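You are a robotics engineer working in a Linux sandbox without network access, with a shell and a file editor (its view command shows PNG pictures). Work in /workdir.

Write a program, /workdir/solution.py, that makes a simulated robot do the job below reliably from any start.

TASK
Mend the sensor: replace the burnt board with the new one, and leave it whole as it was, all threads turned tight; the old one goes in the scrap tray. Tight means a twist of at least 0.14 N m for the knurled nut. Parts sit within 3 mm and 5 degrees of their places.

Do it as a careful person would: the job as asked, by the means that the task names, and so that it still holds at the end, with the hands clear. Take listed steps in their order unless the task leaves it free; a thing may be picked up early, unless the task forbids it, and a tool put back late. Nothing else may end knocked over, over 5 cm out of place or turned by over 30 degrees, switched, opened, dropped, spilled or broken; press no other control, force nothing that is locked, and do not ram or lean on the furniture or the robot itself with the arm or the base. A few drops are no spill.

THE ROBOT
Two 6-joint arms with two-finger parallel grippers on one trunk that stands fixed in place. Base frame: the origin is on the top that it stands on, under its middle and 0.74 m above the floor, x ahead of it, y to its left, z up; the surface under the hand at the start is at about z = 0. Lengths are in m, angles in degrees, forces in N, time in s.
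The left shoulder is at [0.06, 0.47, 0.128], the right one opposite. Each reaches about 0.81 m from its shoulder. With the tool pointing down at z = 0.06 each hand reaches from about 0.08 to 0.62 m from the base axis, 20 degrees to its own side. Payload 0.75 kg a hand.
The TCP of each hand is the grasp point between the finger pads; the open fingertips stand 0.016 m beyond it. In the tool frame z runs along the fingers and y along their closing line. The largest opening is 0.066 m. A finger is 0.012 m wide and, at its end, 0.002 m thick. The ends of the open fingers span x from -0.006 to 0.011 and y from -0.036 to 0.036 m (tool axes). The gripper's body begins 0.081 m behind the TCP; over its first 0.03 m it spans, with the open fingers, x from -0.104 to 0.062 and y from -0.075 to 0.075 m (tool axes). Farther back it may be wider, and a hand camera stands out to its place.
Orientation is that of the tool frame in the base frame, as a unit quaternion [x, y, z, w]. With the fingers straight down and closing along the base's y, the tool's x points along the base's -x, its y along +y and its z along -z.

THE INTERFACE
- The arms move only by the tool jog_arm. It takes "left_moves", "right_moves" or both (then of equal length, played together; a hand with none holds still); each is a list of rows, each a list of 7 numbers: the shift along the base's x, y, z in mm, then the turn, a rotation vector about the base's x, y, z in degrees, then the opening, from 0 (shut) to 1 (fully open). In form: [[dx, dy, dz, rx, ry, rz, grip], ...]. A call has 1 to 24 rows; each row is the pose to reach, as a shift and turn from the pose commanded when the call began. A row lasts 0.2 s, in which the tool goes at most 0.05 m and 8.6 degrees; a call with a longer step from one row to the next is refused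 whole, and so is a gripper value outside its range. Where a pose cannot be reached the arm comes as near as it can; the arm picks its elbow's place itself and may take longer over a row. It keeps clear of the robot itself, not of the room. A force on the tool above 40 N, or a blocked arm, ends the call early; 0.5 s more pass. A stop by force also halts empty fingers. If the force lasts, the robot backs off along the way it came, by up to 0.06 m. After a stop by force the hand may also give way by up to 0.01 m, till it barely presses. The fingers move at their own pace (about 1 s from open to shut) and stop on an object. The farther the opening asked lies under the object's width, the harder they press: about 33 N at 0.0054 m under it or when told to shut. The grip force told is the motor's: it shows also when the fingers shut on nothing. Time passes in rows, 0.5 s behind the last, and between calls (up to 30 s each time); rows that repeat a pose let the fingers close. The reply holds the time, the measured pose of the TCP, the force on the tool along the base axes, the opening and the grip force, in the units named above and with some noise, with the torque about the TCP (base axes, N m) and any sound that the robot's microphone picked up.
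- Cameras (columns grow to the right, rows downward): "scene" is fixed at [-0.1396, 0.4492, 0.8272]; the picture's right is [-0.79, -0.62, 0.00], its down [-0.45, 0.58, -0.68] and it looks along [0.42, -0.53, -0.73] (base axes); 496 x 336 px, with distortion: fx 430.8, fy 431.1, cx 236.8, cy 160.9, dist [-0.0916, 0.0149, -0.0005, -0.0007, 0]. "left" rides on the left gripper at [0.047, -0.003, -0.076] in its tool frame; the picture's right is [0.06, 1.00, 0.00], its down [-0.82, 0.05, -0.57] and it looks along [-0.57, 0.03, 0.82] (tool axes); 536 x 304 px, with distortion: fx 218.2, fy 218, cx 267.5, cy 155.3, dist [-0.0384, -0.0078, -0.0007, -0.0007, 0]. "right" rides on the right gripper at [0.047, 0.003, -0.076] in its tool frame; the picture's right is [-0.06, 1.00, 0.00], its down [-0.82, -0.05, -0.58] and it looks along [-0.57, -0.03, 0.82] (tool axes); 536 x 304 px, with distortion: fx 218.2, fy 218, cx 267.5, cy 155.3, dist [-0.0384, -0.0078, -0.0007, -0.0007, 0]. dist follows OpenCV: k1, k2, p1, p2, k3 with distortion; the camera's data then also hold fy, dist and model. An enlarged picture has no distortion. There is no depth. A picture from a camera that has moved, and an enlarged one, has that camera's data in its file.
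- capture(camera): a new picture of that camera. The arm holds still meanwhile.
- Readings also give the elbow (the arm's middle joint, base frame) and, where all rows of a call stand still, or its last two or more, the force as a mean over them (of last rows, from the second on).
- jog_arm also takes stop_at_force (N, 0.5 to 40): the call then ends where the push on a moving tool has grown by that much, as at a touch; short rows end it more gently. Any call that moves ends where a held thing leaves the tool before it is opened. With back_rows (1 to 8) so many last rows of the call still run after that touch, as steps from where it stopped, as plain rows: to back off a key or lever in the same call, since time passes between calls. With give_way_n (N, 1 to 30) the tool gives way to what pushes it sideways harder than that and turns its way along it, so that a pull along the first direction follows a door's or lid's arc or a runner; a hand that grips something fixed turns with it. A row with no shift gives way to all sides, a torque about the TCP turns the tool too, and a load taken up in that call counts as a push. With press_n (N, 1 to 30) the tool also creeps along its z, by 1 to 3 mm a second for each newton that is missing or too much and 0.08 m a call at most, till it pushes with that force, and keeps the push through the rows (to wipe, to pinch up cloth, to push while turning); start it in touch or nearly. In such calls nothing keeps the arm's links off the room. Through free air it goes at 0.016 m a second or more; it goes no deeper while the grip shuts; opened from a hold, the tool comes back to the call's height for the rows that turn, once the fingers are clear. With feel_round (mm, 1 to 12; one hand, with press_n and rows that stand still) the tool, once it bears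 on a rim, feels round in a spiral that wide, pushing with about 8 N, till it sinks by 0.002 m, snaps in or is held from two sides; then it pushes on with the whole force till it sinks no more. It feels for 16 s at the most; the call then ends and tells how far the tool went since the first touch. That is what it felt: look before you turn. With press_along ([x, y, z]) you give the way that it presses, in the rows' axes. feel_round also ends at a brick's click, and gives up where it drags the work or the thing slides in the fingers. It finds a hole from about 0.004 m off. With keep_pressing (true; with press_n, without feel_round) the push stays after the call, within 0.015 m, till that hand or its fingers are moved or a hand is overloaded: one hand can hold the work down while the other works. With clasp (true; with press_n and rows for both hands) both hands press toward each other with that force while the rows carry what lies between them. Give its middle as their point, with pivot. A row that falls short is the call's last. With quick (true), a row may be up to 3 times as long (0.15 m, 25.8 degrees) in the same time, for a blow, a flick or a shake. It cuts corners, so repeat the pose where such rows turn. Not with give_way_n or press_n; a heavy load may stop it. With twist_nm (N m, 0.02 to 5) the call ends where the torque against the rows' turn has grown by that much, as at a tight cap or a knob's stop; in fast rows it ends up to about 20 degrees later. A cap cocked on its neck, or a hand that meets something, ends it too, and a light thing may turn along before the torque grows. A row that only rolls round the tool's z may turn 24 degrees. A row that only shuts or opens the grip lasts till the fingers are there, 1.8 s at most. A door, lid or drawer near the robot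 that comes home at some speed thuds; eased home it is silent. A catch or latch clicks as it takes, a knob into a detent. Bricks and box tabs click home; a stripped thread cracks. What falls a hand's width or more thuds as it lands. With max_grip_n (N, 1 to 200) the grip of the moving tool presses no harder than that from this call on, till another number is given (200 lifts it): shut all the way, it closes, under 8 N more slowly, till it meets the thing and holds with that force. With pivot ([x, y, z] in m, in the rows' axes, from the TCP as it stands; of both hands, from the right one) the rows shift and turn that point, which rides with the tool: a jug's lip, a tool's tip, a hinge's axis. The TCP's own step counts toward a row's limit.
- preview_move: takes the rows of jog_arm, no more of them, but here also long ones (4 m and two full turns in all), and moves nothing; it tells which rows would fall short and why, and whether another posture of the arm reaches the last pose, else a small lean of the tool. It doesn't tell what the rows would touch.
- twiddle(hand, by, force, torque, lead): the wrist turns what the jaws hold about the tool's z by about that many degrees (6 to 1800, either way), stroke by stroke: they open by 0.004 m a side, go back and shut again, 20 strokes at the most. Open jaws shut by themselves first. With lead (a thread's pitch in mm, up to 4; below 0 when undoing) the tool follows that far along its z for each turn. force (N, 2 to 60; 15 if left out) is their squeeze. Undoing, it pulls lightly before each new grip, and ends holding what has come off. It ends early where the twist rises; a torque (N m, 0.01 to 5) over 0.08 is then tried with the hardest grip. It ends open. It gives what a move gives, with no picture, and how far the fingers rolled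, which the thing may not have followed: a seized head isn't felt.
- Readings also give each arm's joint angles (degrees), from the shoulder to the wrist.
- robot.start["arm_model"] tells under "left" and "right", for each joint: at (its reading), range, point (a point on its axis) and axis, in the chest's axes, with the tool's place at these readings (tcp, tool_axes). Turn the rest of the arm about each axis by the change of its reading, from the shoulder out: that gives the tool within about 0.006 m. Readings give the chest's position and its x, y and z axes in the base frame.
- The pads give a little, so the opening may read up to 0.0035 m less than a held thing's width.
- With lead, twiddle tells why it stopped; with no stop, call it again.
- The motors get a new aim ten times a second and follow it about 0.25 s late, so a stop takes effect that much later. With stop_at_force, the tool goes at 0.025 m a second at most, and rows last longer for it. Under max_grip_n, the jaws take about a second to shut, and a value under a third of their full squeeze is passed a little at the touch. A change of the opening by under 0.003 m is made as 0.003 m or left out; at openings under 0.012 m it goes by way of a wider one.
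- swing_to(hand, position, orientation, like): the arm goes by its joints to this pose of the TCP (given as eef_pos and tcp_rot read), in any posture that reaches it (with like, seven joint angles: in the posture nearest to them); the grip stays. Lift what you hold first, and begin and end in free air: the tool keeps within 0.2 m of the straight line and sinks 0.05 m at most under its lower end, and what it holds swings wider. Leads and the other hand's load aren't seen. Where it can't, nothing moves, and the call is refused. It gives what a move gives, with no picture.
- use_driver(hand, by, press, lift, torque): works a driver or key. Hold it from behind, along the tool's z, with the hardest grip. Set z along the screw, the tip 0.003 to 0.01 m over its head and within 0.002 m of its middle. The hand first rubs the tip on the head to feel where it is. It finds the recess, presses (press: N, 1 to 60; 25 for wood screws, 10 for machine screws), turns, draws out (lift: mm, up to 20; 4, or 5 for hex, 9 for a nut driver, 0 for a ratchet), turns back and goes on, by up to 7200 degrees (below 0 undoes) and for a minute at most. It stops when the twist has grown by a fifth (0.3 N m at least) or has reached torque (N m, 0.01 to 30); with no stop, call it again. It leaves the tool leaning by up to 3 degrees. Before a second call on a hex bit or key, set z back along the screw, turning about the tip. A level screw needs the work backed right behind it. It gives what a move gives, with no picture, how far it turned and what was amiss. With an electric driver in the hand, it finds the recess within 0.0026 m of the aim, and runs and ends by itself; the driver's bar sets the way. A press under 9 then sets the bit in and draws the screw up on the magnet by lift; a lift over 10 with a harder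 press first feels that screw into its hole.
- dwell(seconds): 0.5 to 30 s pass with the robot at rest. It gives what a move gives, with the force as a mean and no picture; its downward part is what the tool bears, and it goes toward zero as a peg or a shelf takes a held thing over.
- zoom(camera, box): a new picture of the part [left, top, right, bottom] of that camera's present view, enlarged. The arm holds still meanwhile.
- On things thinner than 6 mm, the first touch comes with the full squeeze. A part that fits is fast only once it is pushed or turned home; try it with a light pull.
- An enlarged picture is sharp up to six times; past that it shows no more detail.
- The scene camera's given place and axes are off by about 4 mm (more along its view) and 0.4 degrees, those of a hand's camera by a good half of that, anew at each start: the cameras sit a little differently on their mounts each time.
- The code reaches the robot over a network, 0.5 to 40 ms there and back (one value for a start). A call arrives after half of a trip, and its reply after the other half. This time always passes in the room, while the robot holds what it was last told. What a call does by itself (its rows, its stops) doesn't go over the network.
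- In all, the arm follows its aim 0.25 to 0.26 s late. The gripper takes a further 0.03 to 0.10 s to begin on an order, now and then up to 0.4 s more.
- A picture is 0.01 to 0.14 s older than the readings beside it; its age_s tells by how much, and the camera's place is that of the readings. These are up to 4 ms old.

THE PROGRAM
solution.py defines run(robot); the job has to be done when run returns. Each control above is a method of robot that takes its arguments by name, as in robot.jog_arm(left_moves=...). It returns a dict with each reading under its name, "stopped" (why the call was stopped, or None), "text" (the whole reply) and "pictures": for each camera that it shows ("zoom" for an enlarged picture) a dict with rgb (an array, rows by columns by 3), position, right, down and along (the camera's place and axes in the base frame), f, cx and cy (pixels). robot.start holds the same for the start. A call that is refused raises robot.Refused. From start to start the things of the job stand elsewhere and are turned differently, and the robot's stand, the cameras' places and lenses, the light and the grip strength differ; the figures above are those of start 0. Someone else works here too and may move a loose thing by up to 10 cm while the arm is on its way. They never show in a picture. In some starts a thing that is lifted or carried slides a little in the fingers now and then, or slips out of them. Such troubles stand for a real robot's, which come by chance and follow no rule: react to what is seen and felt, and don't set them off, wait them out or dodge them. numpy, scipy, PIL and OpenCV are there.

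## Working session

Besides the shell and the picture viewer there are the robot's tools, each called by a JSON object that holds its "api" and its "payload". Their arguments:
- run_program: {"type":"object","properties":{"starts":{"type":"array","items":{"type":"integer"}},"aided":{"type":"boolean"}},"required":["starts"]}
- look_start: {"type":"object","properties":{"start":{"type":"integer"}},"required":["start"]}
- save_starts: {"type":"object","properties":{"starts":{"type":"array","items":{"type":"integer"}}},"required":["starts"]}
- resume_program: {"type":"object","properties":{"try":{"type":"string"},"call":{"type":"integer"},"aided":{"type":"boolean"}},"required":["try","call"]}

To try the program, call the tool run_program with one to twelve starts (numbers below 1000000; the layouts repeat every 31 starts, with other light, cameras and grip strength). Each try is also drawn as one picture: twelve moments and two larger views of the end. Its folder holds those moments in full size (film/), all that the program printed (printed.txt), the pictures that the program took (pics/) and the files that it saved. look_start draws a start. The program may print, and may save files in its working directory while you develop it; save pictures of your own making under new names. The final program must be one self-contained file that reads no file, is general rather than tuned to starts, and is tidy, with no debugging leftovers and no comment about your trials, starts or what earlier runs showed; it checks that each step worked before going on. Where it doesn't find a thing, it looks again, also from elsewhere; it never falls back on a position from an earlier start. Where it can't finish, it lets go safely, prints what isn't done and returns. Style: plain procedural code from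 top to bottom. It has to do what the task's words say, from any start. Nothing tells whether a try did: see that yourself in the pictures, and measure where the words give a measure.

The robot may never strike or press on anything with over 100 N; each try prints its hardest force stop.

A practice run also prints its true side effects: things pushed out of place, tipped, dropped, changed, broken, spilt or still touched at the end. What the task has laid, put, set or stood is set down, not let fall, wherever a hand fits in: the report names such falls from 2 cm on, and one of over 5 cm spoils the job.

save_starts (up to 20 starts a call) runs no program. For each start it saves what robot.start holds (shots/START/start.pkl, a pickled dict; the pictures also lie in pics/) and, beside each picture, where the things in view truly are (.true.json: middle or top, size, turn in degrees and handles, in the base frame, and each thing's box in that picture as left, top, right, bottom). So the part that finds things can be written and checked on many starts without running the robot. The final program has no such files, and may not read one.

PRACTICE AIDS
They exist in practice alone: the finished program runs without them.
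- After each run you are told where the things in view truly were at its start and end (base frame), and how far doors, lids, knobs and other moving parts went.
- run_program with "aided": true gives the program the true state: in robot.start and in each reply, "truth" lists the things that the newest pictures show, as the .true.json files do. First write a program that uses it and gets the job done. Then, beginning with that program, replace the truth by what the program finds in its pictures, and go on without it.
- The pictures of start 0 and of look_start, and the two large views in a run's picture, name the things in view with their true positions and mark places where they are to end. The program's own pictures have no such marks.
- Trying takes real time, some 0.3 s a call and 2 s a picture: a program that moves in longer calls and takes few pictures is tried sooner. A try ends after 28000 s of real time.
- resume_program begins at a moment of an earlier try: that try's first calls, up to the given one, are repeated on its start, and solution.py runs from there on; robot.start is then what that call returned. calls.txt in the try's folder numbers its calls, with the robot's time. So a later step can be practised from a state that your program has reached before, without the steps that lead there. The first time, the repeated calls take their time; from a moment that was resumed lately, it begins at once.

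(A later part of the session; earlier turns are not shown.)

```bash
cd /workdir; python3 -c "
import json
for s in range(40):
    d=json.load(open(f'shots/{s}/pics/000_scene.true.json'))
    out=[]
    for t in d['things']:
        n=t['name']
        if n in('lamp frame','acrylic window','gel carrier','sensor bezel','knurled nut','scrap','burnt board'): continue
        out.append('%s %s %s'%(n[:12],t.get('centre',t.get('top'))[:2],t.get('yaw')))
    print(s,' | '.join(out))
"
python3 -c "
import json
for s in range(31):
    d=json.load(open(f'shots/{s}/pics/000_scene.true.json'))
    out=[]
    for t in d['things']:
        n=t['name']
        if n in('sensor base','board','lamp frame','acrylic window','gel carrier','sensor bezel','knurled nut','burnt board'): out.append('%s %s %s %s'%(n[:5],t['size'],t['foot_top_z'],t['yaw']))
    print(s,' | '.join(out))
"; python3 -c "import numpy,scipy,cv2,PIL;print(numpy.__version__,scipy.__version__,cv2.__version__,PIL.__version__)"; python3 -c "import matplotlib"
```

```text
0 sensor base [0.186, 0.066] -121.0 | board [0.33, 0.262] -96.0 | touch sensor [0.534, 0.088] -81.0 | scrap tray [0.312, -0.246] -110.0 | backdrop clo [0.324, 0.508] None
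1 sensor base [0.231, 0.063] -71.0 | board [0.298, 0.328] -87.0 | scrap tray [0.286, -0.178] -111.0 | touch sensor [0.563, -0.038] -81.0 | backdrop clo [0.324, 0.508] None
2 sensor base [0.144, -0.151] -133.0 | board [0.312, 0.21] -89.0 | backdrop clo [0.324, 0.408] None | scrap tray [0.334, -0.361] -120.0
3 sensor base [0.222, 0.017] -112.0 | board [0.328, 0.316] -89.0 | scrap tray [0.319, -0.239] -67.0 | touch sensor [0.531, 0.128] -83.0
4 sensor base [0.154, 0.017] -131.0 | board [0.32, 0.257] -103.0 | touch sensor [0.541, 0.124] -104.0 | scrap tray [0.333, -0.24] -101.0
5 sensor base [0.143, -0.044] -115.0 | board [0.302, 0.282] -96.0 | scrap tray [0.304, -0.238] -106.0 | touch sensor [0.548, 0.041] -77.0
6 sensor base [0.159, -0.037] -143.0 | board [0.303, 0.295] -92.0 | touch sensor [0.547, 0.061] -92.0 | scrap tray [0.334, -0.193] -60.0
7 sensor base [0.329, 0.032] -89.0 | board [0.318, 0.279] -88.0 | touch sensor [0.557, 0.004] -76.0 | scrap tray [0.286, -0.228] -104.0 | backdrop clo [0.324, 0.458] None
8 sensor base [0.156, 0.015] -130.0 | board [0.332, 0.251] -107.0 | scrap tray [0.299, -0.201] -113.0 | touch sensor [0.53, 0.041] -97.0
9 sensor base [0.143, 0.142] -139.0 | board [0.29, 0.269] -106.0 | backdrop clo [0.324, 0.508] None | scrap tray [0.333, -0.124] -83.0 | touch sensor [0.562, 0.068] -92.0
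10 sensor base [0.149, -0.041] -134.0 | board [0.291, 0.3] -92.0 | touch sensor [0.529, 0.148] -100.0 | scrap tray [0.282, -0.213] -100.0
11 sensor base [0.154, -0.038] -113.0 | board [0.305, 0.312] -89.0 | touch sensor [0.55, 0.076] -107.0 | scrap tray [0.288, -0.193] -90.0
12 sensor base [0.157, 0.077] -126.0 | board [0.32, 0.244] -105.0 | scrap tray [0.301, -0.188] -129.0 | backdrop clo [0.324, 0.458] None | touch sensor [0.54, 0.126] -89.0
13 sensor base [0.288, -0.07] -45.0 | board [0.248, 0.208] -85.0 | touch sensor [0.505, -0.049] -82.0 | scrap tray [0.279, -0.331] -78.0 | backdrop clo [0.274, 0.408] None
14 sensor base [0.135, -0.045] -103.0 | board [0.292, 0.282] -94.0 | touch sensor [0.518, 0.016] -96.0 | scrap tray [0.296, -0.206] -107.0
15 sensor base [0.296, 0.03] -59.0 | board [0.312, 0.327] -97.0 | scrap tray [0.303, -0.148] -82.0 | touch sensor [0.539, 0.007] -105.0 | backdrop clo [0.324, 0.508] None
16 sensor base [0.11, 0.196] -137.0 | board [0.294, 0.298] -90.0 | scrap tray [0.268, -0.2] -60.0 | backdrop clo [0.324, 0.508] None | touch sensor [0.554, 0.133] -92.0
17 sensor base [0.133, 0.17] -154.0 | board [0.333, 0.27] -102.0 | backdrop clo [0.324, 0.508] None | touch sensor [0.548, 0.166] -89.0 | scrap tray [0.325, -0.137] -95.0
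18 sensor base [0.175, -0.043] -134.0 | board [0.332, 0.199] -97.0 | touch sensor [0.563, -0.004] -105.0 | scrap tray [0.274, -0.241] -80.0
19 sensor base [0.154, 0.129] -127.0 | board [0.327, 0.257] -106.0 | backdrop clo [0.324, 0.508] None | touch sensor [0.541, 0.151] -87.0 | scrap tray [0.289, -0.174] -90.0
20 sensor base [0.345, 0.093] -76.0 | board [0.285, 0.286] -82.0 | touch sensor [0.548, 0.039] -98.0 | scrap tray [0.277, -0.201] -74.0 | backdrop clo [0.324, 0.508] None
21 sensor base [0.181, 0.034] -140.0 | board [0.333, 0.323] -88.0 | scrap tray [0.301, -0.14] -93.0 | touch sensor [0.545, -0.027] -76.0 | backdrop clo [0.324, 0.508] None
22 sensor base [0.195, -0.071] -93.0 | board [0.308, 0.287] -91.0 | scrap tray [0.327, -0.144] -83.0 | touch sensor [0.547, -0.029] -103.0
23 sensor base [0.359, 0.052] -98.0 | board [0.324, 0.235] -97.0 | touch sensor [0.534, 0.041] -93.0 | scrap tray [0.331, -0.285] -78.0 | backdrop clo [0.324, 0.458] None
24 sensor base [0.16, 0.079] -118.0 | board [0.287, 0.242] -98.0 | scrap tray [0.319, -0.107] -81.0 | touch sensor [0.552, 0.149] -88.0 | backdrop clo [0.324, 0.508] None
25 sensor base [0.136, -0.071] -126.0 | board [0.309, 0.211] -95.0 | backdrop clo [0.324, 0.408] None | scrap tray [0.293, -0.248] -88.0 | touch sensor [0.53, 0.067] -69.0
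26 sensor base [0.12, -0.156] -143.0 | board [0.294, 0.195] -91.0 | backdrop clo [0.324, 0.408] None | scrap tray [0.298, -0.223] -79.0
27 sensor base [0.221, -0.011] -112.0 | board [0.314, 0.306] -86.0 | touch sensor [0.525, -0.021] -87.0 | scrap tray [0.309, -0.195] -68.0
28 sensor base [0.205, 0.095] -107.0 | board [0.336, 0.293] -100.0 | scrap tray [0.317, -0.2] -75.0 | touch sensor [0.561, 0.012] -105.0 | backdrop clo [0.324, 0.508] None
29 sensor base [0.221, 0.038] -93.0 | board [0.309, 0.316] -85.0 | scrap tray [0.331, -0.131] -107.0 | touch sensor [0.549, 0.121] -85.0 | backdrop clo [0.324, 0.508] None
30 sensor base [0.238, 0.003] -83.0 | board [0.291, 0.3] -87.0 | scrap tray [0.333, -0.228] -83.0 | touch sensor [0.542, 0.011] -100.0
31 sensor base [0.186, 0.066] -121.0 | board [0.331, 0.262] -96.0 | scrap tray [0.312, -0.247] -110.0 | touch sensor [0.534, 0.088] -81.0 | backdrop clo [0.324, 0.508] None
32 sensor base [0.231, 0.063] -71.0 | board [0.298, 0.328] -87.0 | scrap tray [0.286, -0.177] -111.0 | touch sensor [0.563, -0.038] -81.0 | backdrop clo [0.324, 0.508] None
33 sensor base [0.144, -0.151] -133.0 | board [0.311, 0.21] -89.0 | backdrop clo [0.324, 0.408] None | scrap tray [0.334, -0.361] -120.0
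34 sensor base [0.222, 0.017] -112.0 | board [0.328, 0.316] -89.0 | touch sensor [0.531, 0.128] -83.0 | scrap tray [0.32, -0.238] -67.0
35 sensor base [0.154, 0.017] -131.0 | board [0.32, 0.257] -103.0 | scrap tray [0.333, -0.24] -101.0 | touch sensor [0.541, 0.124] -104.0
36 sensor base [0.143, -0.044] -115.0 | board [0.302, 0.282] -96.0 | touch sensor [0.548, 0.041] -77.0 | scrap tray [0.303, -0.238] -106.0
37 sensor base [0.159, -0.037] -143.0 | board [0.303, 0.295] -92.0 | scrap tray [0.334, -0.193] -60.0 | touch sensor [0.547, 0.061] -92.0
38 sensor base [0.329, 0.032] -89.0 | board [0.319, 0.279] -88.0 | scrap tray [0.286, -0.228] -104.0 | touch sensor [0.557, 0.003] -76.0 | backdrop clo [0.324, 0.458] None
39 sensor base [0.156, 0.015] -130.0 | board [0.332, 0.251] -107.0 | scrap tray [0.298, -0.201] -113.0 | touch sensor [0.53, 0.04] -97.0 | backdrop clo [0.324, 0.508] None
0 senso [0.124, 0.084, 0.082] [0.0, 0.082] -121.0 | board [0.096, 0.05, 0.015] [0.0, 0.015] -96.0 | lamp  [0.096, 0.044, 0.014] [0.029, 0.043] -121.0 | acryl [0.096, 0.05, 0.008] [0.043, 0.051] -121.0 | gel c [0.096, 0.044, 0.019] [0.051, 0.07] -121.0 | senso [0.096, 0.05, 0.008] [0.059, 0.067] -121.0 | knurl [0.02, 0.02, 0.013] [0.067, 0.08] -121.0 | knurl [0.02, 0.02, 0.013] [0.067, 0.08] -121.0 | burnt [0.096, 0.05, 0.015] [0.02, 0.035] -121.0
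1 senso [0.124, 0.084, 0.082] [0.0, 0.082] -71.0 | board [0.096, 0.05, 0.015] [0.0, 0.015] -87.0 | lamp  [0.096, 0.044, 0.014] [0.029, 0.043] -71.0 | acryl [0.096, 0.05, 0.008] [0.043, 0.051] -71.0 | gel c [0.096, 0.044, 0.019] [0.051, 0.07] -71.0 | senso [0.096, 0.05, 0.008] [0.059, 0.067] -71.0 | knurl [0.02, 0.02, 0.013] [0.067, 0.08] -71.0 | knurl [0.02, 0.02, 0.013] [0.067, 0.08] -71.0 | burnt [0.096, 0.05, 0.015] [0.02, 0.035] -71.0
2 senso [0.124, 0.084, 0.082] [0.0, 0.082] -133.0 | board [0.096, 0.05, 0.015] [0.0, 0.015] -89.0 | lamp  [0.096, 0.044, 0.014] [0.029, 0.043] -133.0 | acryl [0.096, 0.05, 0.008] [0.043, 0.051] -133.0 | gel c [0.096, 0.044, 0.019] [0.051, 0.07] -133.0 | senso [0.096, 0.05, 0.008] [0.059, 0.067] -133.0 | knurl [0.02, 0.02, 0.013] [0.067, 0.08] -133.0 | knurl [0.02, 0.02, 0.013] [0.067, 0.08] -133.0 | burnt [0.096, 0.05, 0.015] [0.02, 0.035] -133.0
3 senso [0.124, 0.084, 0.082] [0.0, 0.082] -112.0 | board [0.096, 0.05, 0.015] [0.0, 0.015] -89.0 | lamp  [0.096, 0.044, 0.014] [0.029, 0.043] -112.0 | acryl [0.096, 0.05, 0.008] [0.043, 0.051] -112.0 | gel c [0.096, 0.044, 0.019] [0.051, 0.07] -112.0 | senso [0.096, 0.05, 0.008] [0.059, 0.067] -112.0 | knurl [0.02, 0.02, 0.013] [0.067, 0.08] -112.0 | knurl [0.02, 0.02, 0.013] [0.067, 0.08] -112.0 | burnt [0.096, 0.05, 0.015] [0.02, 0.035] -112.0
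4 senso [0.124, 0.084, 0.082] [0.0, 0.082] -131.0 | board [0.096, 0.05, 0.015] [0.0, 0.015] -103.0 | lamp  [0.096, 0.044, 0.014] [0.029, 0.043] -131.0 | acryl [0.096, 0.05, 0.008] [0.043, 0.051] -131.0 | gel c [0.096, 0.044, 0.019] [0.051, 0.07] -131.0 | senso [0.096, 0.05, 0.008] [0.059, 0.067] -131.0 | knurl [0.02, 0.02, 0.013] [0.067, 0.08] -131.0 | knurl [0.02, 0.02, 0.013] [0.067, 0.08] -131.0 | burnt [0.096, 0.05, 0.015] [0.02, 0.035] -131.0
5 senso [0.124, 0.084, 0.082] [0.0, 0.082] -115.0 | board [0.096, 0.05, 0.015] [0.0, 0.015] -96.0 | lamp  [0.096, 0.044, 0.014] [0.029, 0.043] -115.0 | acryl [0.096, 0.05, 0.008] [0.043, 0.051] -115.0 | gel c [0.096, 0.044, 0.019] [0.051, 0.07] -115.0 | senso [0.096, 0.05, 0.008] [0.059, 0.067] -115.0 | knurl [0.02, 0.02, 0.013] [0.067, 0.08] -115.0 | knurl [0.02, 0.02, 0.013] [0.067, 0.08] -115.0 | burnt [0.096, 0.05, 0.015] [0.02, 0.035] -115.0
6 senso [0.124, 0.084, 0.082] [0.0, 0.082] -143.0 | board [0.096, 0.05, 0.015] [0.0, 0.015] -92.0 | lamp  [0.096, 0.044, 0.014] [0.029, 0.043] -143.0 | acryl [0.096, 0.05, 0.008] [0.043, 0.051] -143.0 | gel c [0.096, 0.044, 0.019] [0.051, 0.07] -143.0 | senso [0.096, 0.05, 0.008] [0.059, 0.067] -143.0 | burnt [0.096, 0.05, 0.015] [0.02, 0.035] -143.0
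7 senso [0.124, 0.084, 0.082] [0.0, 0.082] -89.0 | board [0.096, 0.05, 0.015] [0.0, 0.015] -88.0 | lamp  [0.096, 0.044, 0.014] [0.029, 0.043] -89.0 | acryl [0.096, 0.05, 0.008] [0.043, 0.051] -89.0 | gel c [0.096, 0.044, 0.019] [0.051, 0.07] -89.0 | senso [0.096, 0.05, 0.008] [0.059, 0.067] -89.0 | knurl [0.02, 0.02, 0.013] [0.067, 0.08] -89.0 | knurl [0.02, 0.02, 0.013] [0.067, 0.08] -89.0 | burnt [0.096, 0.05, 0.015] [0.02, 0.035] -89.0
8 senso [0.124, 0.084, 0.082] [0.0, 0.082] -130.0 | board [0.096, 0.05, 0.015] [0.0, 0.015] -107.0 | lamp  [0.096, 0.044, 0.014] [0.029, 0.043] -130.0 | acryl [0.096, 0.05, 0.008] [0.043, 0.051] -130.0 | gel c [0.096, 0.044, 0.019] [0.051, 0.07] -130.0 | senso [0.096, 0.05, 0.008] [0.059, 0.067] -130.0 | knurl [0.02, 0.02, 0.013] [0.067, 0.08] -130.0 | knurl [0.02, 0.02, 0.013] [0.067, 0.08] -130.0 | burnt [0.096, 0.05, 0.015] [0.02, 0.035] -130.0
9 senso [0.124, 0.084, 0.082] [0.0, 0.082] -139.0 | board [0.096, 0.05, 0.015] [0.0, 0.015] -106.0 | lamp  [0.096, 0.044, 0.014] [0.029, 0.043] -139.0 | acryl [0.096, 0.05, 0.008] [0.043, 0.051] -139.0 | gel c [0.096, 0.044, 0.019] [0.051, 0.07] -139.0 | senso [0.096, 0.05, 0.008] [0.059, 0.067] -139.0 | knurl [0.02, 0.02, 0.013] [0.067, 0.08] -139.0 | knurl [0.02, 0.02, 0.013] [0.067, 0.08] -139.0 | burnt [0.096, 0.05, 0.015] [0.02, 0.035] -139.0
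10 senso [0.124, 0.084, 0.082] [0.0, 0.082] -134.0 | board [0.096, 0.05, 0.015] [0.0, 0.015] -92.0 | lamp  [0.096, 0.044, 0.014] [0.029, 0.043] -134.0 | acryl [0.096, 0.05, 0.008] [0.043, 0.051] -134.0 | gel c [0.096, 0.044, 0.019] [0.051, 0.07] -134.0 | senso [0.096, 0.05, 0.008] [0.059, 0.067] -134.0 | knurl [0.02, 0.02, 0.013] [0.067, 0.08] -134.0 | knurl [0.02, 0.02, 0.013] [0.067, 0.08] -134.0 | burnt [0.096, 0.05, 0.015] [0.02, 0.035] -134.0
11 senso [0.124, 0.084, 0.082] [0.0, 0.082] -113.0 | board [0.096, 0.05, 0.015] [0.0, 0.015] -89.0 | lamp  [0.096, 0.044, 0.014] [0.029, 0.043] -113.0 | acryl [0.096, 0.05, 0.008] [0.043, 0.051] -113.0 | gel c [0.096, 0.044, 0.019] [0.051, 0.07] -113.0 | senso [0.096, 0.05, 0.008] [0.059, 0.067] -113.0 | knurl [0.02, 0.02, 0.013] [0.067, 0.08] -113.0 | knurl [0.02, 0.02, 0.013] [0.067, 0.08] -113.0 | burnt [0.096, 0.05, 0.015] [0.02, 0.035] -113.0
12 senso [0.124, 0.084, 0.082] [0.0, 0.082] -126.0 | board [0.096, 0.05, 0.015] [0.0, 0.015] -105.0 | lamp  [0.096, 0.044, 0.014] [0.029, 0.043] -126.0 | acryl [0.096, 0.05, 0.008] [0.043, 0.051] -126.0 | gel c [0.096, 0.044, 0.019] [0.051, 0.07] -126.0 | senso [0.096, 0.05, 0.008] [0.059, 0.067] -126.0 | knurl [0.02, 0.02, 0.013] [0.067, 0.08] -126.0 | knurl [0.02, 0.02, 0.013] [0.067, 0.08] -126.0 | burnt [0.096, 0.05, 0.015] [0.02, 0.035] -126.0
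13 senso [0.124, 0.084, 0.082] [0.0, 0.082] -45.0 | board [0.096, 0.05, 0.015] [0.0, 0.015] -85.0 | lamp  [0.096, 0.044, 0.014] [0.029, 0.043] -45.0 | acryl [0.096, 0.05, 0.008] [0.043, 0.051] -45.0 | gel c [0.096, 0.044, 0.019] [0.051, 0.07] -45.0 | senso [0.096, 0.05, 0.008] [0.059, 0.067] -45.0 | knurl [0.02, 0.02, 0.013] [0.067, 0.08] -45.0 | knurl [0.02, 0.02, 0.013] [0.067, 0.08] -45.0 | burnt [0.096, 0.05, 0.015] [0.02, 0.035] -45.0
14 senso [0.124, 0.084, 0.082] [0.0, 0.082] -103.0 | board [0.096, 0.05, 0.015] [0.0, 0.015] -94.0 | lamp  [0.096, 0.044, 0.014] [0.029, 0.043] -103.0 | acryl [0.096, 0.05, 0.008] [0.043, 0.051] -103.0 | gel c [0.096, 0.044, 0.019] [0.051, 0.07] -103.0 | senso [0.096, 0.05, 0.008] [0.059, 0.067] -103.0 | knurl [0.02, 0.02, 0.013] [0.067, 0.08] -103.0 | knurl [0.02, 0.02, 0.013] [0.067, 0.08] -103.0 | burnt [0.096, 0.05, 0.015] [0.02, 0.035] -103.0
15 senso [0.124, 0.084, 0.082] [0.0, 0.082] -59.0 | board [0.096, 0.05, 0.015] [0.0, 0.015] -97.0 | lamp  [0.096, 0.044, 0.014] [0.029, 0.043] -59.0 | acryl [0.096, 0.05, 0.008] [0.043, 0.051] -59.0 | gel c [0.096, 0.044, 0.019] [0.051, 0.07] -59.0 | senso [0.096, 0.05, 0.008] [0.059, 0.067] -59.0 | knurl [0.02, 0.02, 0.013] [0.067, 0.08] -59.0 | knurl [0.02, 0.02, 0.013] [0.067, 0.08] -59.0 | burnt [0.096, 0.05, 0.015] [0.02, 0.035] -59.0
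16 senso [0.124, 0.084, 0.082] [0.0, 0.082] -137.0 | board [0.096, 0.05, 0.015] [0.0, 0.015] -90.0 | lamp  [0.096, 0.044, 0.014] [0.029, 0.043] -137.0 | acryl [0.096, 0.05, 0.008] [0.043, 0.051] -137.0 | gel c [0.096, 0.044, 0.019] [0.051, 0.07] -137.0 | senso [0.096, 0.05, 0.008] [0.059, 0.067] -137.0 | knurl [0.02, 0.02, 0.013] [0.067, 0.08] -137.0 | knurl [0.02, 0.02, 0.013] [0.067, 0.08] -137.0 | burnt [0.096, 0.05, 0.015] [0.02, 0.035] -137.0
17 senso [0.124, 0.084, 0.082] [0.0, 0.082] -154.0 | board [0.096, 0.05, 0.015] [0.0, 0.015] -102.0 | lamp  [0.096, 0.044, 0.014] [0.029, 0.043] -154.0 | acryl [0.096, 0.05, 0.008] [0.043, 0.051] -154.0 | gel c [0.096, 0.044, 0.019] [0.051, 0.07] -154.0 | senso [0.096, 0.05, 0.008] [0.059, 0.067] -154.0 | knurl [0.02, 0.02, 0.013] [0.067, 0.08] -154.0 | knurl [0.02, 0.02, 0.013] [0.067, 0.08] -154.0 | burnt [0.096, 0.05, 0.015] [0.02, 0.035] -154.0
18 senso [0.124, 0.084, 0.082] [0.0, 0.082] -134.0 | board [0.096, 0.05, 0.015] [0.0, 0.015] -97.0 | lamp  [0.096, 0.044, 0.014] [0.029, 0.043] -134.0 | acryl [0.096, 0.05, 0.008] [0.043, 0.051] -134.0 | gel c [0.096, 0.044, 0.019] [0.051, 0.07] -134.0 | senso [0.096, 0.05, 0.008] [0.059, 0.067] -134.0 | knurl [0.02, 0.02, 0.013] [0.067, 0.08] -134.0 | knurl [0.02, 0.02, 0.013] [0.067, 0.08] -134.0 | burnt [0.096, 0.05, 0.015] [0.02, 0.035] -134.0
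19 senso [0.124, 0.084, 0.082] [0.0, 0.082] -127.0 | board [0.096, 0.05, 0.015] [0.0, 0.015] -106.0 | lamp  [0.096, 0.044, 0.014] [0.029, 0.043] -127.0 | acryl [0.096, 0.05, 0.008] [0.043, 0.051] -127.0 | gel c [0.096, 0.044, 0.019] [0.051, 0.07] -127.0 | senso [0.096, 0.05, 0.008] [0.059, 0.067] -127.0 | knurl [0.02, 0.02, 0.013] [0.067, 0.08] -127.0 | knurl [0.02, 0.02, 0.013] [0.067, 0.08] -127.0 | burnt [0.096, 0.05, 0.015] [0.02, 0.035] -127.0
20 senso [0.124, 0.084, 0.082] [0.0, 0.082] -76.0 | board [0.096, 0.05, 0.015] [0.0, 0.015] -82.0 | lamp  [0.096, 0.044, 0.014] [0.029, 0.043] -76.0 | acryl [0.096, 0.05, 0.008] [0.043, 0.051] -76.0 | gel c [0.096, 0.044, 0.019] [0.051, 0.07] -76.0 | senso [0.096, 0.05, 0.008] [0.059, 0.067] -76.0 | knurl [0.02, 0.02, 0.013] [0.067, 0.08] -76.0 | knurl [0.02, 0.02, 0.013] [0.067, 0.08] -76.0 | burnt [0.096, 0.05, 0.015] [0.02, 0.035] -76.0
21 senso [0.124, 0.084, 0.082] [0.0, 0.082] -140.0 | board [0.096, 0.05, 0.015] [0.0, 0.015] -88.0 | lamp  [0.096, 0.044, 0.014] [0.029, 0.043] -140.0 | acryl [0.096, 0.05, 0.008] [0.043, 0.051] -140.0 | gel c [0.096, 0.044, 0.019] [0.051, 0.07] -140.0 | senso [0.096, 0.05, 0.008] [0.059, 0.067] -140.0 | knurl [0.02, 0.02, 0.013] [0.067, 0.08] -140.0 | knurl [0.02, 0.02, 0.013] [0.067, 0.08] -140.0 | burnt [0.096, 0.05, 0.015] [0.02, 0.035] -140.0
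22 senso [0.124, 0.084, 0.082] [0.0, 0.082] -93.0 | board [0.096, 0.05, 0.015] [0.0, 0.015] -91.0 | lamp  [0.096, 0.044, 0.014] [0.029, 0.043] -93.0 | acryl [0.096, 0.05, 0.008] [0.043, 0.051] -93.0 | gel c [0.096, 0.044, 0.019] [0.051, 0.07] -93.0 | senso [0.096, 0.05, 0.008] [0.059, 0.067] -93.0 | knurl [0.02, 0.02, 0.013] [0.067, 0.08] -93.0 | knurl [0.02, 0.02, 0.013] [0.067, 0.08] -93.0 | burnt [0.096, 0.05, 0.015] [0.02, 0.035] -93.0
23 senso [0.124, 0.084, 0.082] [0.0, 0.082] -98.0 | board [0.096, 0.05, 0.015] [0.0, 0.015] -97.0 | lamp  [0.096, 0.044, 0.014] [0.029, 0.043] -98.0 | acryl [0.096, 0.05, 0.008] [0.043, 0.051] -98.0 | gel c [0.096, 0.044, 0.019] [0.051, 0.07] -98.0 | senso [0.096, 0.05, 0.008] [0.059, 0.067] -98.0 | knurl [0.02, 0.02, 0.013] [0.067, 0.08] -98.0 | knurl [0.02, 0.02, 0.013] [0.067, 0.08] -98.0 | burnt [0.096, 0.05, 0.015] [0.02, 0.035] -98.0
24 senso [0.124, 0.084, 0.082] [0.0, 0.082] -118.0 | board [0.096, 0.05, 0.015] [0.0, 0.015] -98.0 | lamp  [0.096, 0.044, 0.014] [0.029, 0.043] -118.0 | acryl [0.096, 0.05, 0.008] [0.043, 0.051] -118.0 | gel c [0.096, 0.044, 0.019] [0.051, 0.07] -118.0 | senso [0.096, 0.05, 0.008] [0.059, 0.067] -118.0 | knurl [0.02, 0.02, 0.013] [0.067, 0.08] -118.0 | knurl [0.02, 0.02, 0.013] [0.067, 0.08] -118.0 | burnt [0.096, 0.05, 0.015] [0.02, 0.035] -118.0
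25 senso [0.124, 0.084, 0.082] [0.0, 0.082] -126.0 | board [0.096, 0.05, 0.015] [0.0, 0.015] -95.0 | lamp  [0.096, 0.044, 0.014] [0.029, 0.043] -126.0 | acryl [0.096, 0.05, 0.008] [0.043, 0.051] -126.0 | gel c [0.096, 0.044, 0.019] [0.051, 0.07] -126.0 | senso [0.096, 0.05, 0.008] [0.059, 0.067] -126.0 | knurl [0.02, 0.02, 0.013] [0.067, 0.08] -126.0 | knurl [0.02, 0.02, 0.013] [0.067, 0.08] -126.0 | burnt [0.096, 0.05, 0.015] [0.02, 0.035] -126.0
26 senso [0.124, 0.084, 0.082] [0.0, 0.082] -143.0 | board [0.096, 0.05, 0.015] [0.0, 0.015] -91.0 | lamp  [0.096, 0.044, 0.014] [0.029, 0.043] -143.0 | acryl [0.096, 0.05, 0.008] [0.043, 0.051] -143.0 | gel c [0.096, 0.044, 0.019] [0.051, 0.07] -143.0 | senso [0.096, 0.05, 0.008] [0.059, 0.067] -143.0 | knurl [0.02, 0.02, 0.013] [0.067, 0.08] -143.0 | knurl [0.02, 0.02, 0.013] [0.067, 0.08] -143.0 | burnt [0.096, 0.05, 0.015] [0.02, 0.035] -143.0
27 senso [0.124, 0.084, 0.082] [0.0, 0.082] -112.0 | board [0.096, 0.05, 0.015] [0.0, 0.015] -86.0 | lamp  [0.096, 0.044, 0.014] [0.029, 0.043] -112.0 | acryl [0.096, 0.05, 0.008] [0.043, 0.051] -112.0 | gel c [0.096, 0.044, 0.019] [0.051, 0.07] -112.0 | senso [0.096, 0.05, 0.008] [0.059, 0.067] -112.0 | knurl [0.02, 0.02, 0.013] [0.067, 0.08] -112.0 | knurl [0.02, 0.02, 0.013] [0.067, 0.08] -112.0 | burnt [0.096, 0.05, 0.015] [0.02, 0.035] -112.0
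28 senso [0.124, 0.084, 0.082] [0.0, 0.082] -107.0 | board [0.096, 0.05, 0.015] [0.0, 0.015] -100.0 | lamp  [0.096, 0.044, 0.014] [0.029, 0.043] -107.0 | acryl [0.096, 0.05, 0.008] [0.043, 0.051] -107.0 | gel c [0.096, 0.044, 0.019] [0.051, 0.07] -107.0 | senso [0.096, 0.05, 0.008] [0.059, 0.067] -107.0 | knurl [0.02, 0.02, 0.013] [0.067, 0.08] -107.0 | knurl [0.02, 0.02, 0.013] [0.067, 0.08] -107.0 | burnt [0.096, 0.05, 0.015] [0.02, 0.035] -107.0
29 senso [0.124, 0.084, 0.082] [0.0, 0.082] -93.0 | board [0.096, 0.05, 0.015] [0.0, 0.015] -85.0 | lamp  [0.096, 0.044, 0.014] [0.029, 0.043] -93.0 | acryl [0.096, 0.05, 0.008] [0.043, 0.051] -93.0 | gel c [0.096, 0.044, 0.019] [0.051, 0.07] -93.0 | senso [0.096, 0.05, 0.008] [0.059, 0.067] -93.0 | knurl [0.02, 0.02, 0.013] [0.067, 0.08] -93.0 | knurl [0.02, 0.02, 0.013] [0.067, 0.08] -93.0 | burnt [0.096, 0.05, 0.015] [0.02, 0.035] -93.0
30 senso [0.124, 0.084, 0.082] [0.0, 0.082] -83.0 | board [0.096, 0.05, 0.015] [0.0, 0.015] -87.0 | lamp  [0.096, 0.044, 0.014] [0.029, 0.043] -83.0 | acryl [0.096, 0.05, 0.008] [0.043, 0.051] -83.0 | gel c [0.096, 0.044, 0.019] [0.051, 0.07] -83.0 | senso [0.096, 0.05, 0.008] [0.059, 0.067] -83.0 | knurl [0.02, 0.02, 0.013] [0.067, 0.08] -83.0 | knurl [0.02, 0.02, 0.013] [0.067, 0.08] -83.0 | burnt [0.096, 0.05, 0.015] [0.02, 0.035] -83.0
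2.3.5 1.16.1 4.12.0 12.3.0Traceback (most recent call last):
  File "<string>", line 1, in <module>
    import matplotlib
ModuleNotFoundError: No module named 'matplotlib'
```

```bash
cd /workdir; mkdir -p tmp; cat > mont.py <<'E'
import sys,numpy as np
from PIL import Image,ImageDraw
def mont(ims,cols,out,scale=1,labels=None):
    ims=[Image.open(i).convert('RGB') if isinstance(i,str) else Image.fromarray(i) for i in ims]
    if scale!=1: ims=[i.resize((int(i.width*scale),int(i.height*scale)),Image.LANCZOS) for i in ims]
    w=max(i.width for i in ims);h=max(i.height for i in ims)
    rows=(len(ims)+cols-1)//cols
    M=Image.new('RGB',(w*cols,h*rows))
    for k,i in enumerate(ims):
        if labels: ImageDraw.Draw(i).text((3,3),str(labels[k]),fill=(255,255,0))
        M.paste(i,((k%cols)*w,(k//cols)*h))
    M.save(out)
if __name__=='__main__':
    f=sys.argv[4:]
    mont(f,int(sys.argv[2]),sys.argv[1],float(sys.argv[3]),[x.split('/')[-1] for x in f])
E
python3 -c "
from mont import *
import pickle
ims=[pickle.load(open(f'shots/{s}/start.pkl','rb'))['pictures']['scene']['rgb'] for s in range(12)]
mont(ims,3,'tmp/m.png',1,list(range(12)))
"
```

```text
(no output)
```

View /workdir/tmp/m.png

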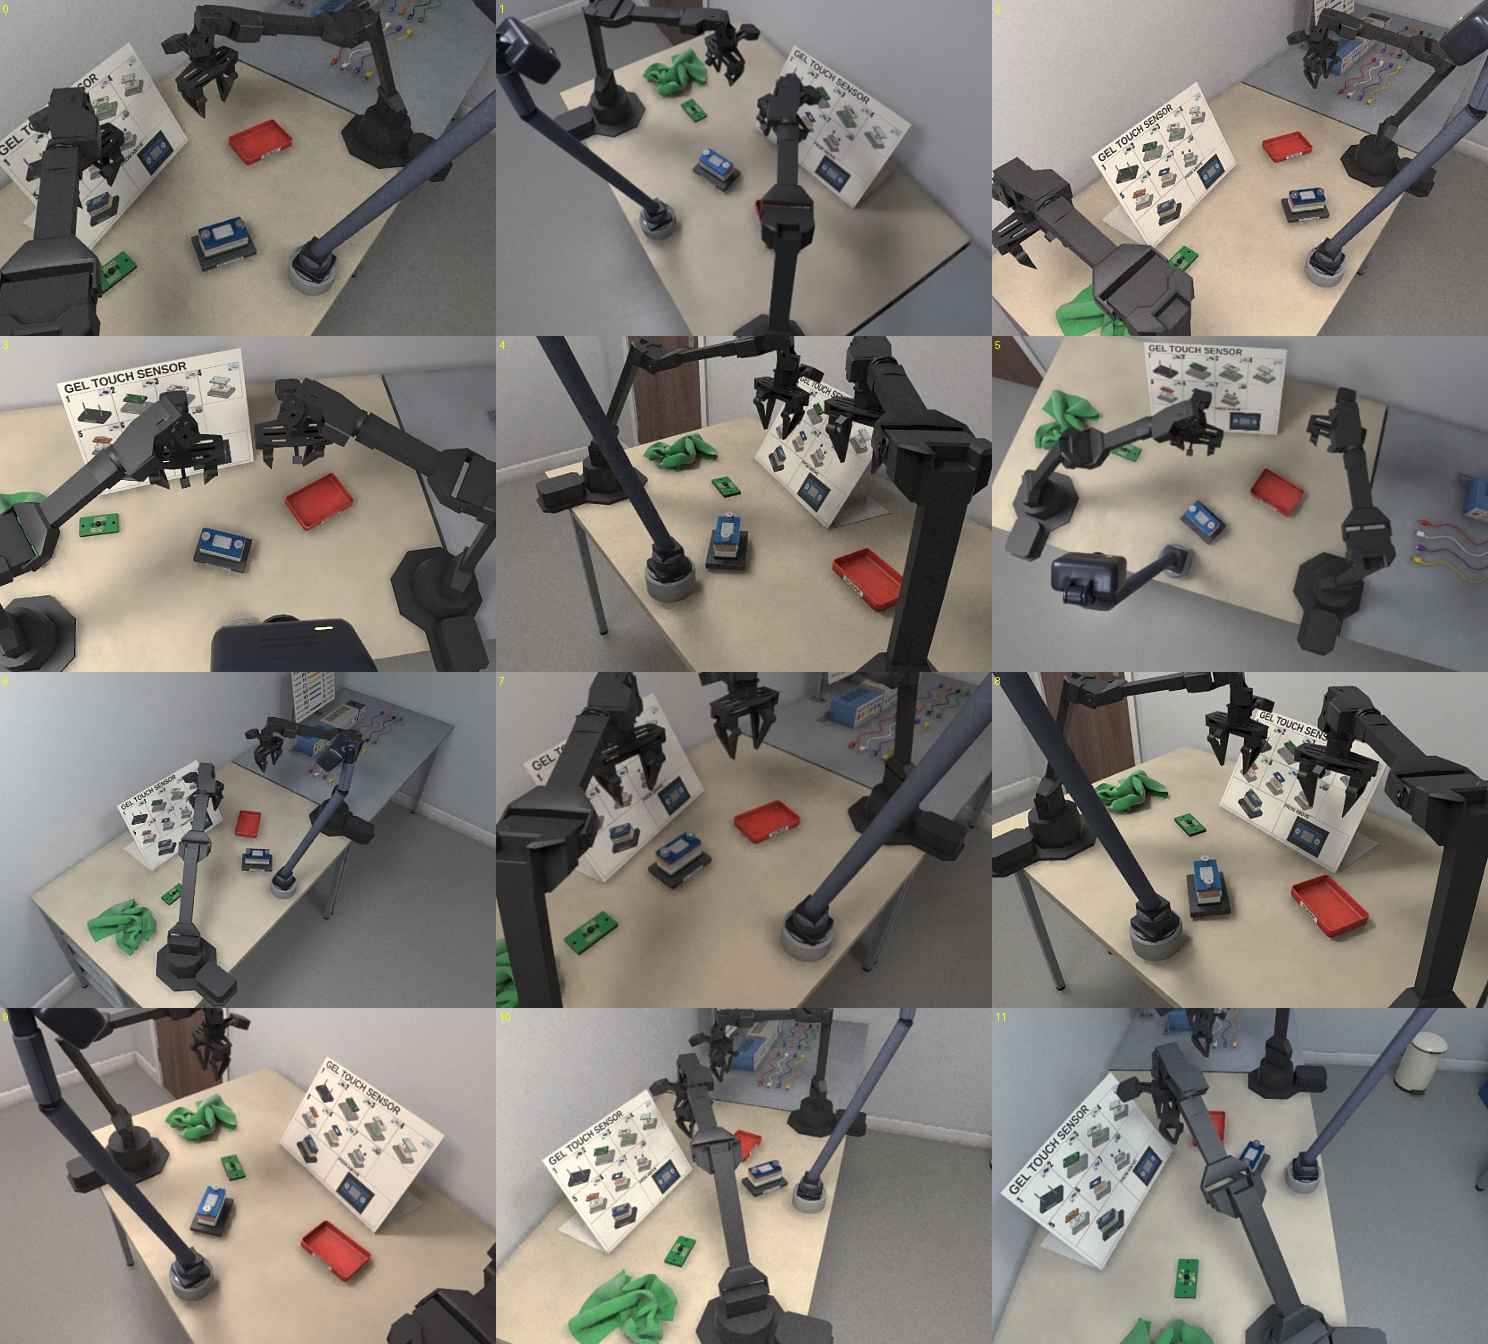

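```bash
cd /workdir; cat > solution.py <<'E'
import numpy as np
def run(robot):
    T={t['name']:t for t in robot.start['truth']['things']} if isinstance(robot.start['truth'],dict) else {t['name']:t for t in robot.start['truth']}
    print(robot.start['truth'])
    b=T['touch sensor leaflet']['box']
    print(b)
    l,t,r,bo=b
    l=max(l,0);t=max(t,0)
    robot.zoom(camera='scene',box=[l,t,r,bo])
    mx=(l+r)//2;my=(t+bo)//2
    for bx in ([l,t,mx+10,my+10],[mx-10,t,r,my+10],[l,my-10,mx+10,bo],[mx-10,my-10,r,bo]):
        robot.zoom(camera='scene',box=bx)
    for n in ('sensor base','board','scrap tray'):
        if 'box' in T[n]:
            b=T[n]['box']
            z=robot.zoom(camera='scene',box=[b[0]-10,b[1]-10,b[2]+10,b[3]+10])
            print(z['text'],{k:(v if k!='rgb' else v.shape) for k,v in z['pictures']['zoom'].items()})
E
```

```text
(no output)
```

{"api": "run_program", "payload": {"starts": [9], "aided": true}}

```text
start 9: the program crashed; ended at 0 s after 0 calls; force stops 0; side effects: none; picture: runs/004_start9/film.png
truly, at the start (base frame, m): sensor base middle [0.143, 0.142, 0.041], turned -139.0 degrees; board middle [0.29, 0.269, 0.008], turned -106.0 degrees; lamp frame middle [0.143, 0.142, 0.036], turned -139.0 degrees; acrylic window middle [0.143, 0.142, 0.047], turned -139.0 degrees; gel carrier middle [0.143, 0.142, 0.06], turned -139.0 degrees; sensor bezel middle [0.143, 0.142, 0.063], turned -139.0 degrees; knurled nut middle [0.171, 0.167, 0.073], turned -139.0 degrees; knurled nut middle [0.114, 0.117, 0.073], turned -139.0 degrees; burnt board middle [0.143, 0.142, 0.028], turned -139.0 degrees; scrap top [0.333, -0.124, 0.004], turned -83.0 degrees; backdrop cloth middle [0.324, 0.508, 0.02], its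 own corners [[0.223, 0.583, 0.005], [0.269, 0.487, 0.001], [0.374, 0.417, 0.001], [0.364, 0.628, 0.001]], 28% lying open; scrap tray middle [0.333, -0.124, 0.013], turned -83.0 degrees; touch sensor leaflet middle [0.562, 0.068, 0.133], turned -92.0 degrees
truly, at the end (base frame, m): sensor base middle [0.143, 0.142, 0.041], turned -139.0 degrees; board middle [0.29, 0.269, 0.008], turned -106.0 degrees; lamp frame middle [0.143, 0.142, 0.036], turned -139.0 degrees; acrylic window middle [0.143, 0.142, 0.047], turned -139.0 degrees; gel carrier middle [0.143, 0.142, 0.06], turned -139.0 degrees; sensor bezel middle [0.143, 0.142, 0.063], turned -139.0 degrees; knurled nut middle [0.171, 0.167, 0.073], turned -139.0 degrees; knurled nut middle [0.114, 0.117, 0.073], turned -139.0 degrees; burnt board middle [0.143, 0.142, 0.028], turned -139.0 degrees; scrap top [0.333, -0.124, 0.004], turned -83.0 degrees; backdrop cloth middle [0.324, 0.508, 0.02], its own corners [[0.223, 0.583, 0.005], [0.269, 0.487, 0.001], [0.374, 0.417, 0.001], [0.364, 0.628, 0.001]], 28% lying open; scrap tray middle [0.333, -0.124, 0.013], turned -83.0 degrees; touch sensor leaflet middle [0.562, 0.068, 0.133], turned -92.0 degrees
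[{'name': 'sensor base', 'centre': [0.143, 0.142, 0.041], 'size': [0.124, 0.084, 0.082], 'yaw': -139.0, 'tilt': 0, 'foot_top_z': [0.0, 0.082]}, {'name': 'board', 'centre': [0.29, 0.269, 0.008], 'size': [0.096, 0.05, 0.015], 'yaw': -106.0, 'tilt': 0, 'foot_top_z': [0.0, 0.015]}, {'name': 'lamp frame', 'centre': [0.143, 0.142, 0.036], 'size': [0.096, 0.044, 0.014], 'yaw': -139.0, 'tilt': 0, 'foot_top_z': [0.029, 0.043]}, {'name': 'acrylic window', 'centre': [0.143, 0.142, 0.047], 'size': [0.096, 0.05, 0.008], 'yaw': -139.0, 'tilt': 0, 'foot_top_z': [0.043, 0.051]}, {'name': 'gel carrier', 'centre': [0.143, 0.142, 0.06], 'size': [0.096, 0.044, 0.019], 'yaw': -139.0, 'tilt': 0, 'foot_top_z': [0.051, 0.07]}, {'name': 'sensor bezel', 'centre': [0.143, 0.142, 0.063], 'size': [0.096, 0.05, 0.008], 'yaw': -139.0, 'tilt': 0, 'foot_top_z': [0.059, 0.067]}, {'name': 'knurled nut', 'centre': [0.171, 0.167, 0.073], 'size': [0.02, 0.02, 0.013], 'yaw': -139.0, 'tilt': 0, 'foot_top_z': [0.067, 0.08]}, {'name': 'knurled nut', 'centre': [0.114, 0.117, 0.073], 'size': [0.02, 0.02, 0.013], 'yaw': -139.0, 'tilt': 0, 'foot_top_z': [0.067, 0.08]}, {'name': 'burnt board', 'centre': [0.143, 0.142, 0.028], 'size': [0.096, 0.05, 0.015], 'yaw': -139.0, 'tilt': 0, 'foot_top_z': [0.02, 0.035]}, {'name': 'scrap', 'top': [0.333, -0.124, 0.004], 'size': [0.144, 0.094], 'yaw': -83.0}, {'name': 'backdrop cloth', 'centre': [0.324, 0.508, 0.02], 'corners': [[0.223, 0.583, 0.005], [0.236, 0.449, 0.008], [0.404, 0.418, 0.012], [0.436, 0.601, 0.025]], 'top_z': 0.068, 'own_corners': [[0.223, 0.583, 0.005], [0.269, 0.487, 0.001], [0.374, 0.417, 0.001], [0.364, 0.628, 0.001]], 'lies_open': 0.28}, {'name': 'scrap tray', 'centre': [0.333, -0.124, 0.013], 'size': [0.15, 0.1, 0.025], 'yaw': -83.0, 'tilt': 0, 'foot_top_z':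 [0.0, 0.025]}, {'name': 'touch sensor leaflet', 'centre': [0.562, 0.068, 0.133], 'size': [0.42, 0.193, 0.265], 'yaw': -92.0, 'tilt': 0, 'foot_top_z': [0.0, 0.265]}]
Traceback (most recent call last):
  File "solution.py", line 5, in run
    b=T['touch sensor leaflet']['box']
      ~~~~~~~~~~~~~~~~~~~~~~~~~^^^^^^^
KeyError: 'box'
```

```bash
cd /workdir; cat > solution.py <<'E'
import numpy as np
def proj(c,p):
    d=np.array(p)-c['position']; z=d@c['along']
    return c['cx']+c['f']*(d@c['right'])/z, c['cy']+c['f']*(d@c['down'])/z
def run(robot):
    T={t['name']:t for t in robot.start['truth']}
    c=robot.start['pictures']['scene']
    l,t,r,bo=280,45,452,225
    robot.zoom(camera='scene',box=[l,t,r,bo])
    mx=(l+r)//2;my=(t+bo)//2
    for bx in ([l,t,mx+10,my+10],[mx-10,t,r,my+10],[l,my-10,mx+10,bo],[mx-10,my-10,r,bo]):
        robot.zoom(camera='scene',box=bx)
    for n in ('sensor base','board','scrap tray'):
        u,v=proj(c,T[n]['centre'])
        z=robot.zoom(camera='scene',box=[int(u-40),int(v-40),int(u+40),int(v+40)])
        print(z['text'],{k:(v if k!='rgb' else v.shape) for k,v in z['pictures']['zoom'].items()})
    print([k for k in z])
E
```

```text
(no output)
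```

{"api": "run_program", "payload": {"starts": [9], "aided": true}}

```text
start 9: the program ran to its end; ended at 0 s after 8 calls; force stops 0; side effects: none; picture: runs/005_start9/film.png
truly, at the start (base frame, m): sensor base middle [0.143, 0.142, 0.041], turned -139.0 degrees; board middle [0.29, 0.269, 0.008], turned -106.0 degrees; lamp frame middle [0.143, 0.142, 0.036], turned -139.0 degrees; acrylic window middle [0.143, 0.142, 0.047], turned -139.0 degrees; gel carrier middle [0.143, 0.142, 0.06], turned -139.0 degrees; sensor bezel middle [0.143, 0.142, 0.063], turned -139.0 degrees; knurled nut middle [0.171, 0.167, 0.073], turned -139.0 degrees; knurled nut middle [0.114, 0.117, 0.073], turned -139.0 degrees; burnt board middle [0.143, 0.142, 0.028], turned -139.0 degrees; scrap top [0.333, -0.124, 0.004], turned -83.0 degrees; backdrop cloth middle [0.324, 0.508, 0.02], its own corners [[0.223, 0.583, 0.005], [0.269, 0.487, 0.001], [0.374, 0.417, 0.001], [0.364, 0.628, 0.001]], 28% lying open; scrap tray middle [0.333, -0.124, 0.013], turned -83.0 degrees; touch sensor leaflet middle [0.562, 0.068, 0.133], turned -92.0 degrees
truly, at the end (base frame, m): sensor base middle [0.143, 0.142, 0.041], turned -139.0 degrees; board middle [0.29, 0.269, 0.008], turned -106.0 degrees; lamp frame middle [0.143, 0.142, 0.036], turned -139.0 degrees; acrylic window middle [0.143, 0.142, 0.047], turned -139.0 degrees; gel carrier middle [0.143, 0.142, 0.06], turned -139.0 degrees; sensor bezel middle [0.143, 0.142, 0.063], turned -139.0 degrees; knurled nut middle [0.171, 0.167, 0.073], turned -139.0 degrees; knurled nut middle [0.114, 0.117, 0.073], turned -139.0 degrees; burnt board middle [0.143, 0.142, 0.028], turned -139.0 degrees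; scrap top [0.333, -0.124, 0.004], turned -83.0 degrees; backdrop cloth middle [0.324, 0.508, 0.02], its own corners [[0.223, 0.583, 0.005], [0.269, 0.487, 0.001], [0.374, 0.417, 0.001], [0.364, 0.628, 0.001]], 28% lying open; scrap tray middle [0.333, -0.124, 0.013], turned -83.0 degrees; touch sensor leaflet middle [0.562, 0.068, 0.133], turned -92.0 degrees
4.11 times; it has an f, cx and cy of its own {'position': array([-0.2071, -0.5046,  0.8861]), 'right': array([ 0.8336, -0.5523,  0.    ]), 'down': array([-0.3823, -0.577 , -0.7218]), 'along': array([ 0.3986,  0.6017, -0.6921]), 'f': 1772.2, 'cx': 354.6, 'cy': 3.6, 'age_s': 0.107, 'rgb': (331, 496, 3)}
4.13 times; it has an f, cx and cy of its own {'position': array([-0.2071, -0.5046,  0.8861]), 'right': array([ 0.8336, -0.5523,  0.    ]), 'down': array([-0.3823, -0.577 , -0.7218]), 'along': array([ 0.3986,  0.6017, -0.6921]), 'f': 1780.2, 'cx': 267.8, 'cy': 169.0, 'age_s': 0.08, 'rgb': (331, 496, 3)}
4.03 times; it has an f, cx and cy of its own {'position': array([-0.2071, -0.5046,  0.8861]), 'right': array([ 0.8336, -0.5523,  0.    ]), 'down': array([-0.3823, -0.577 , -0.7218]), 'along': array([ 0.3986,  0.6017, -0.6921]), 'f': 1737.4, 'cx': -153.7, 'cy': -174.5, 'age_s': 0.11, 'rgb': (331, 496, 3)}
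['stopped', 'text', '4.03 times; it has an f, cx and cy of its own', 'truth', 'pictures']
```

```bash
cd /workdir; ls runs/005_start9/ runs/005_start9/pics; python3 mont.py tmp/m.png 3 1.2 runs/005_start9/pics/*zoom*.png
```

```text
runs/005_start9/:
calls.txt
film
film.png
pics
printed.txt
solution.py

runs/005_start9/pics:
000_left.json
000_left.png
000_right.json
000_right.png
000_scene.json
000_scene.png
001_zoom.json
001_zoom.png
002_zoom.json
002_zoom.png
003_zoom.json
003_zoom.png
004_zoom.json
004_zoom.png
005_zoom.json
005_zoom.png
006_zoom.json
006_zoom.png
007_zoom.json
007_zoom.png
008_zoom.json
008_zoom.png
```

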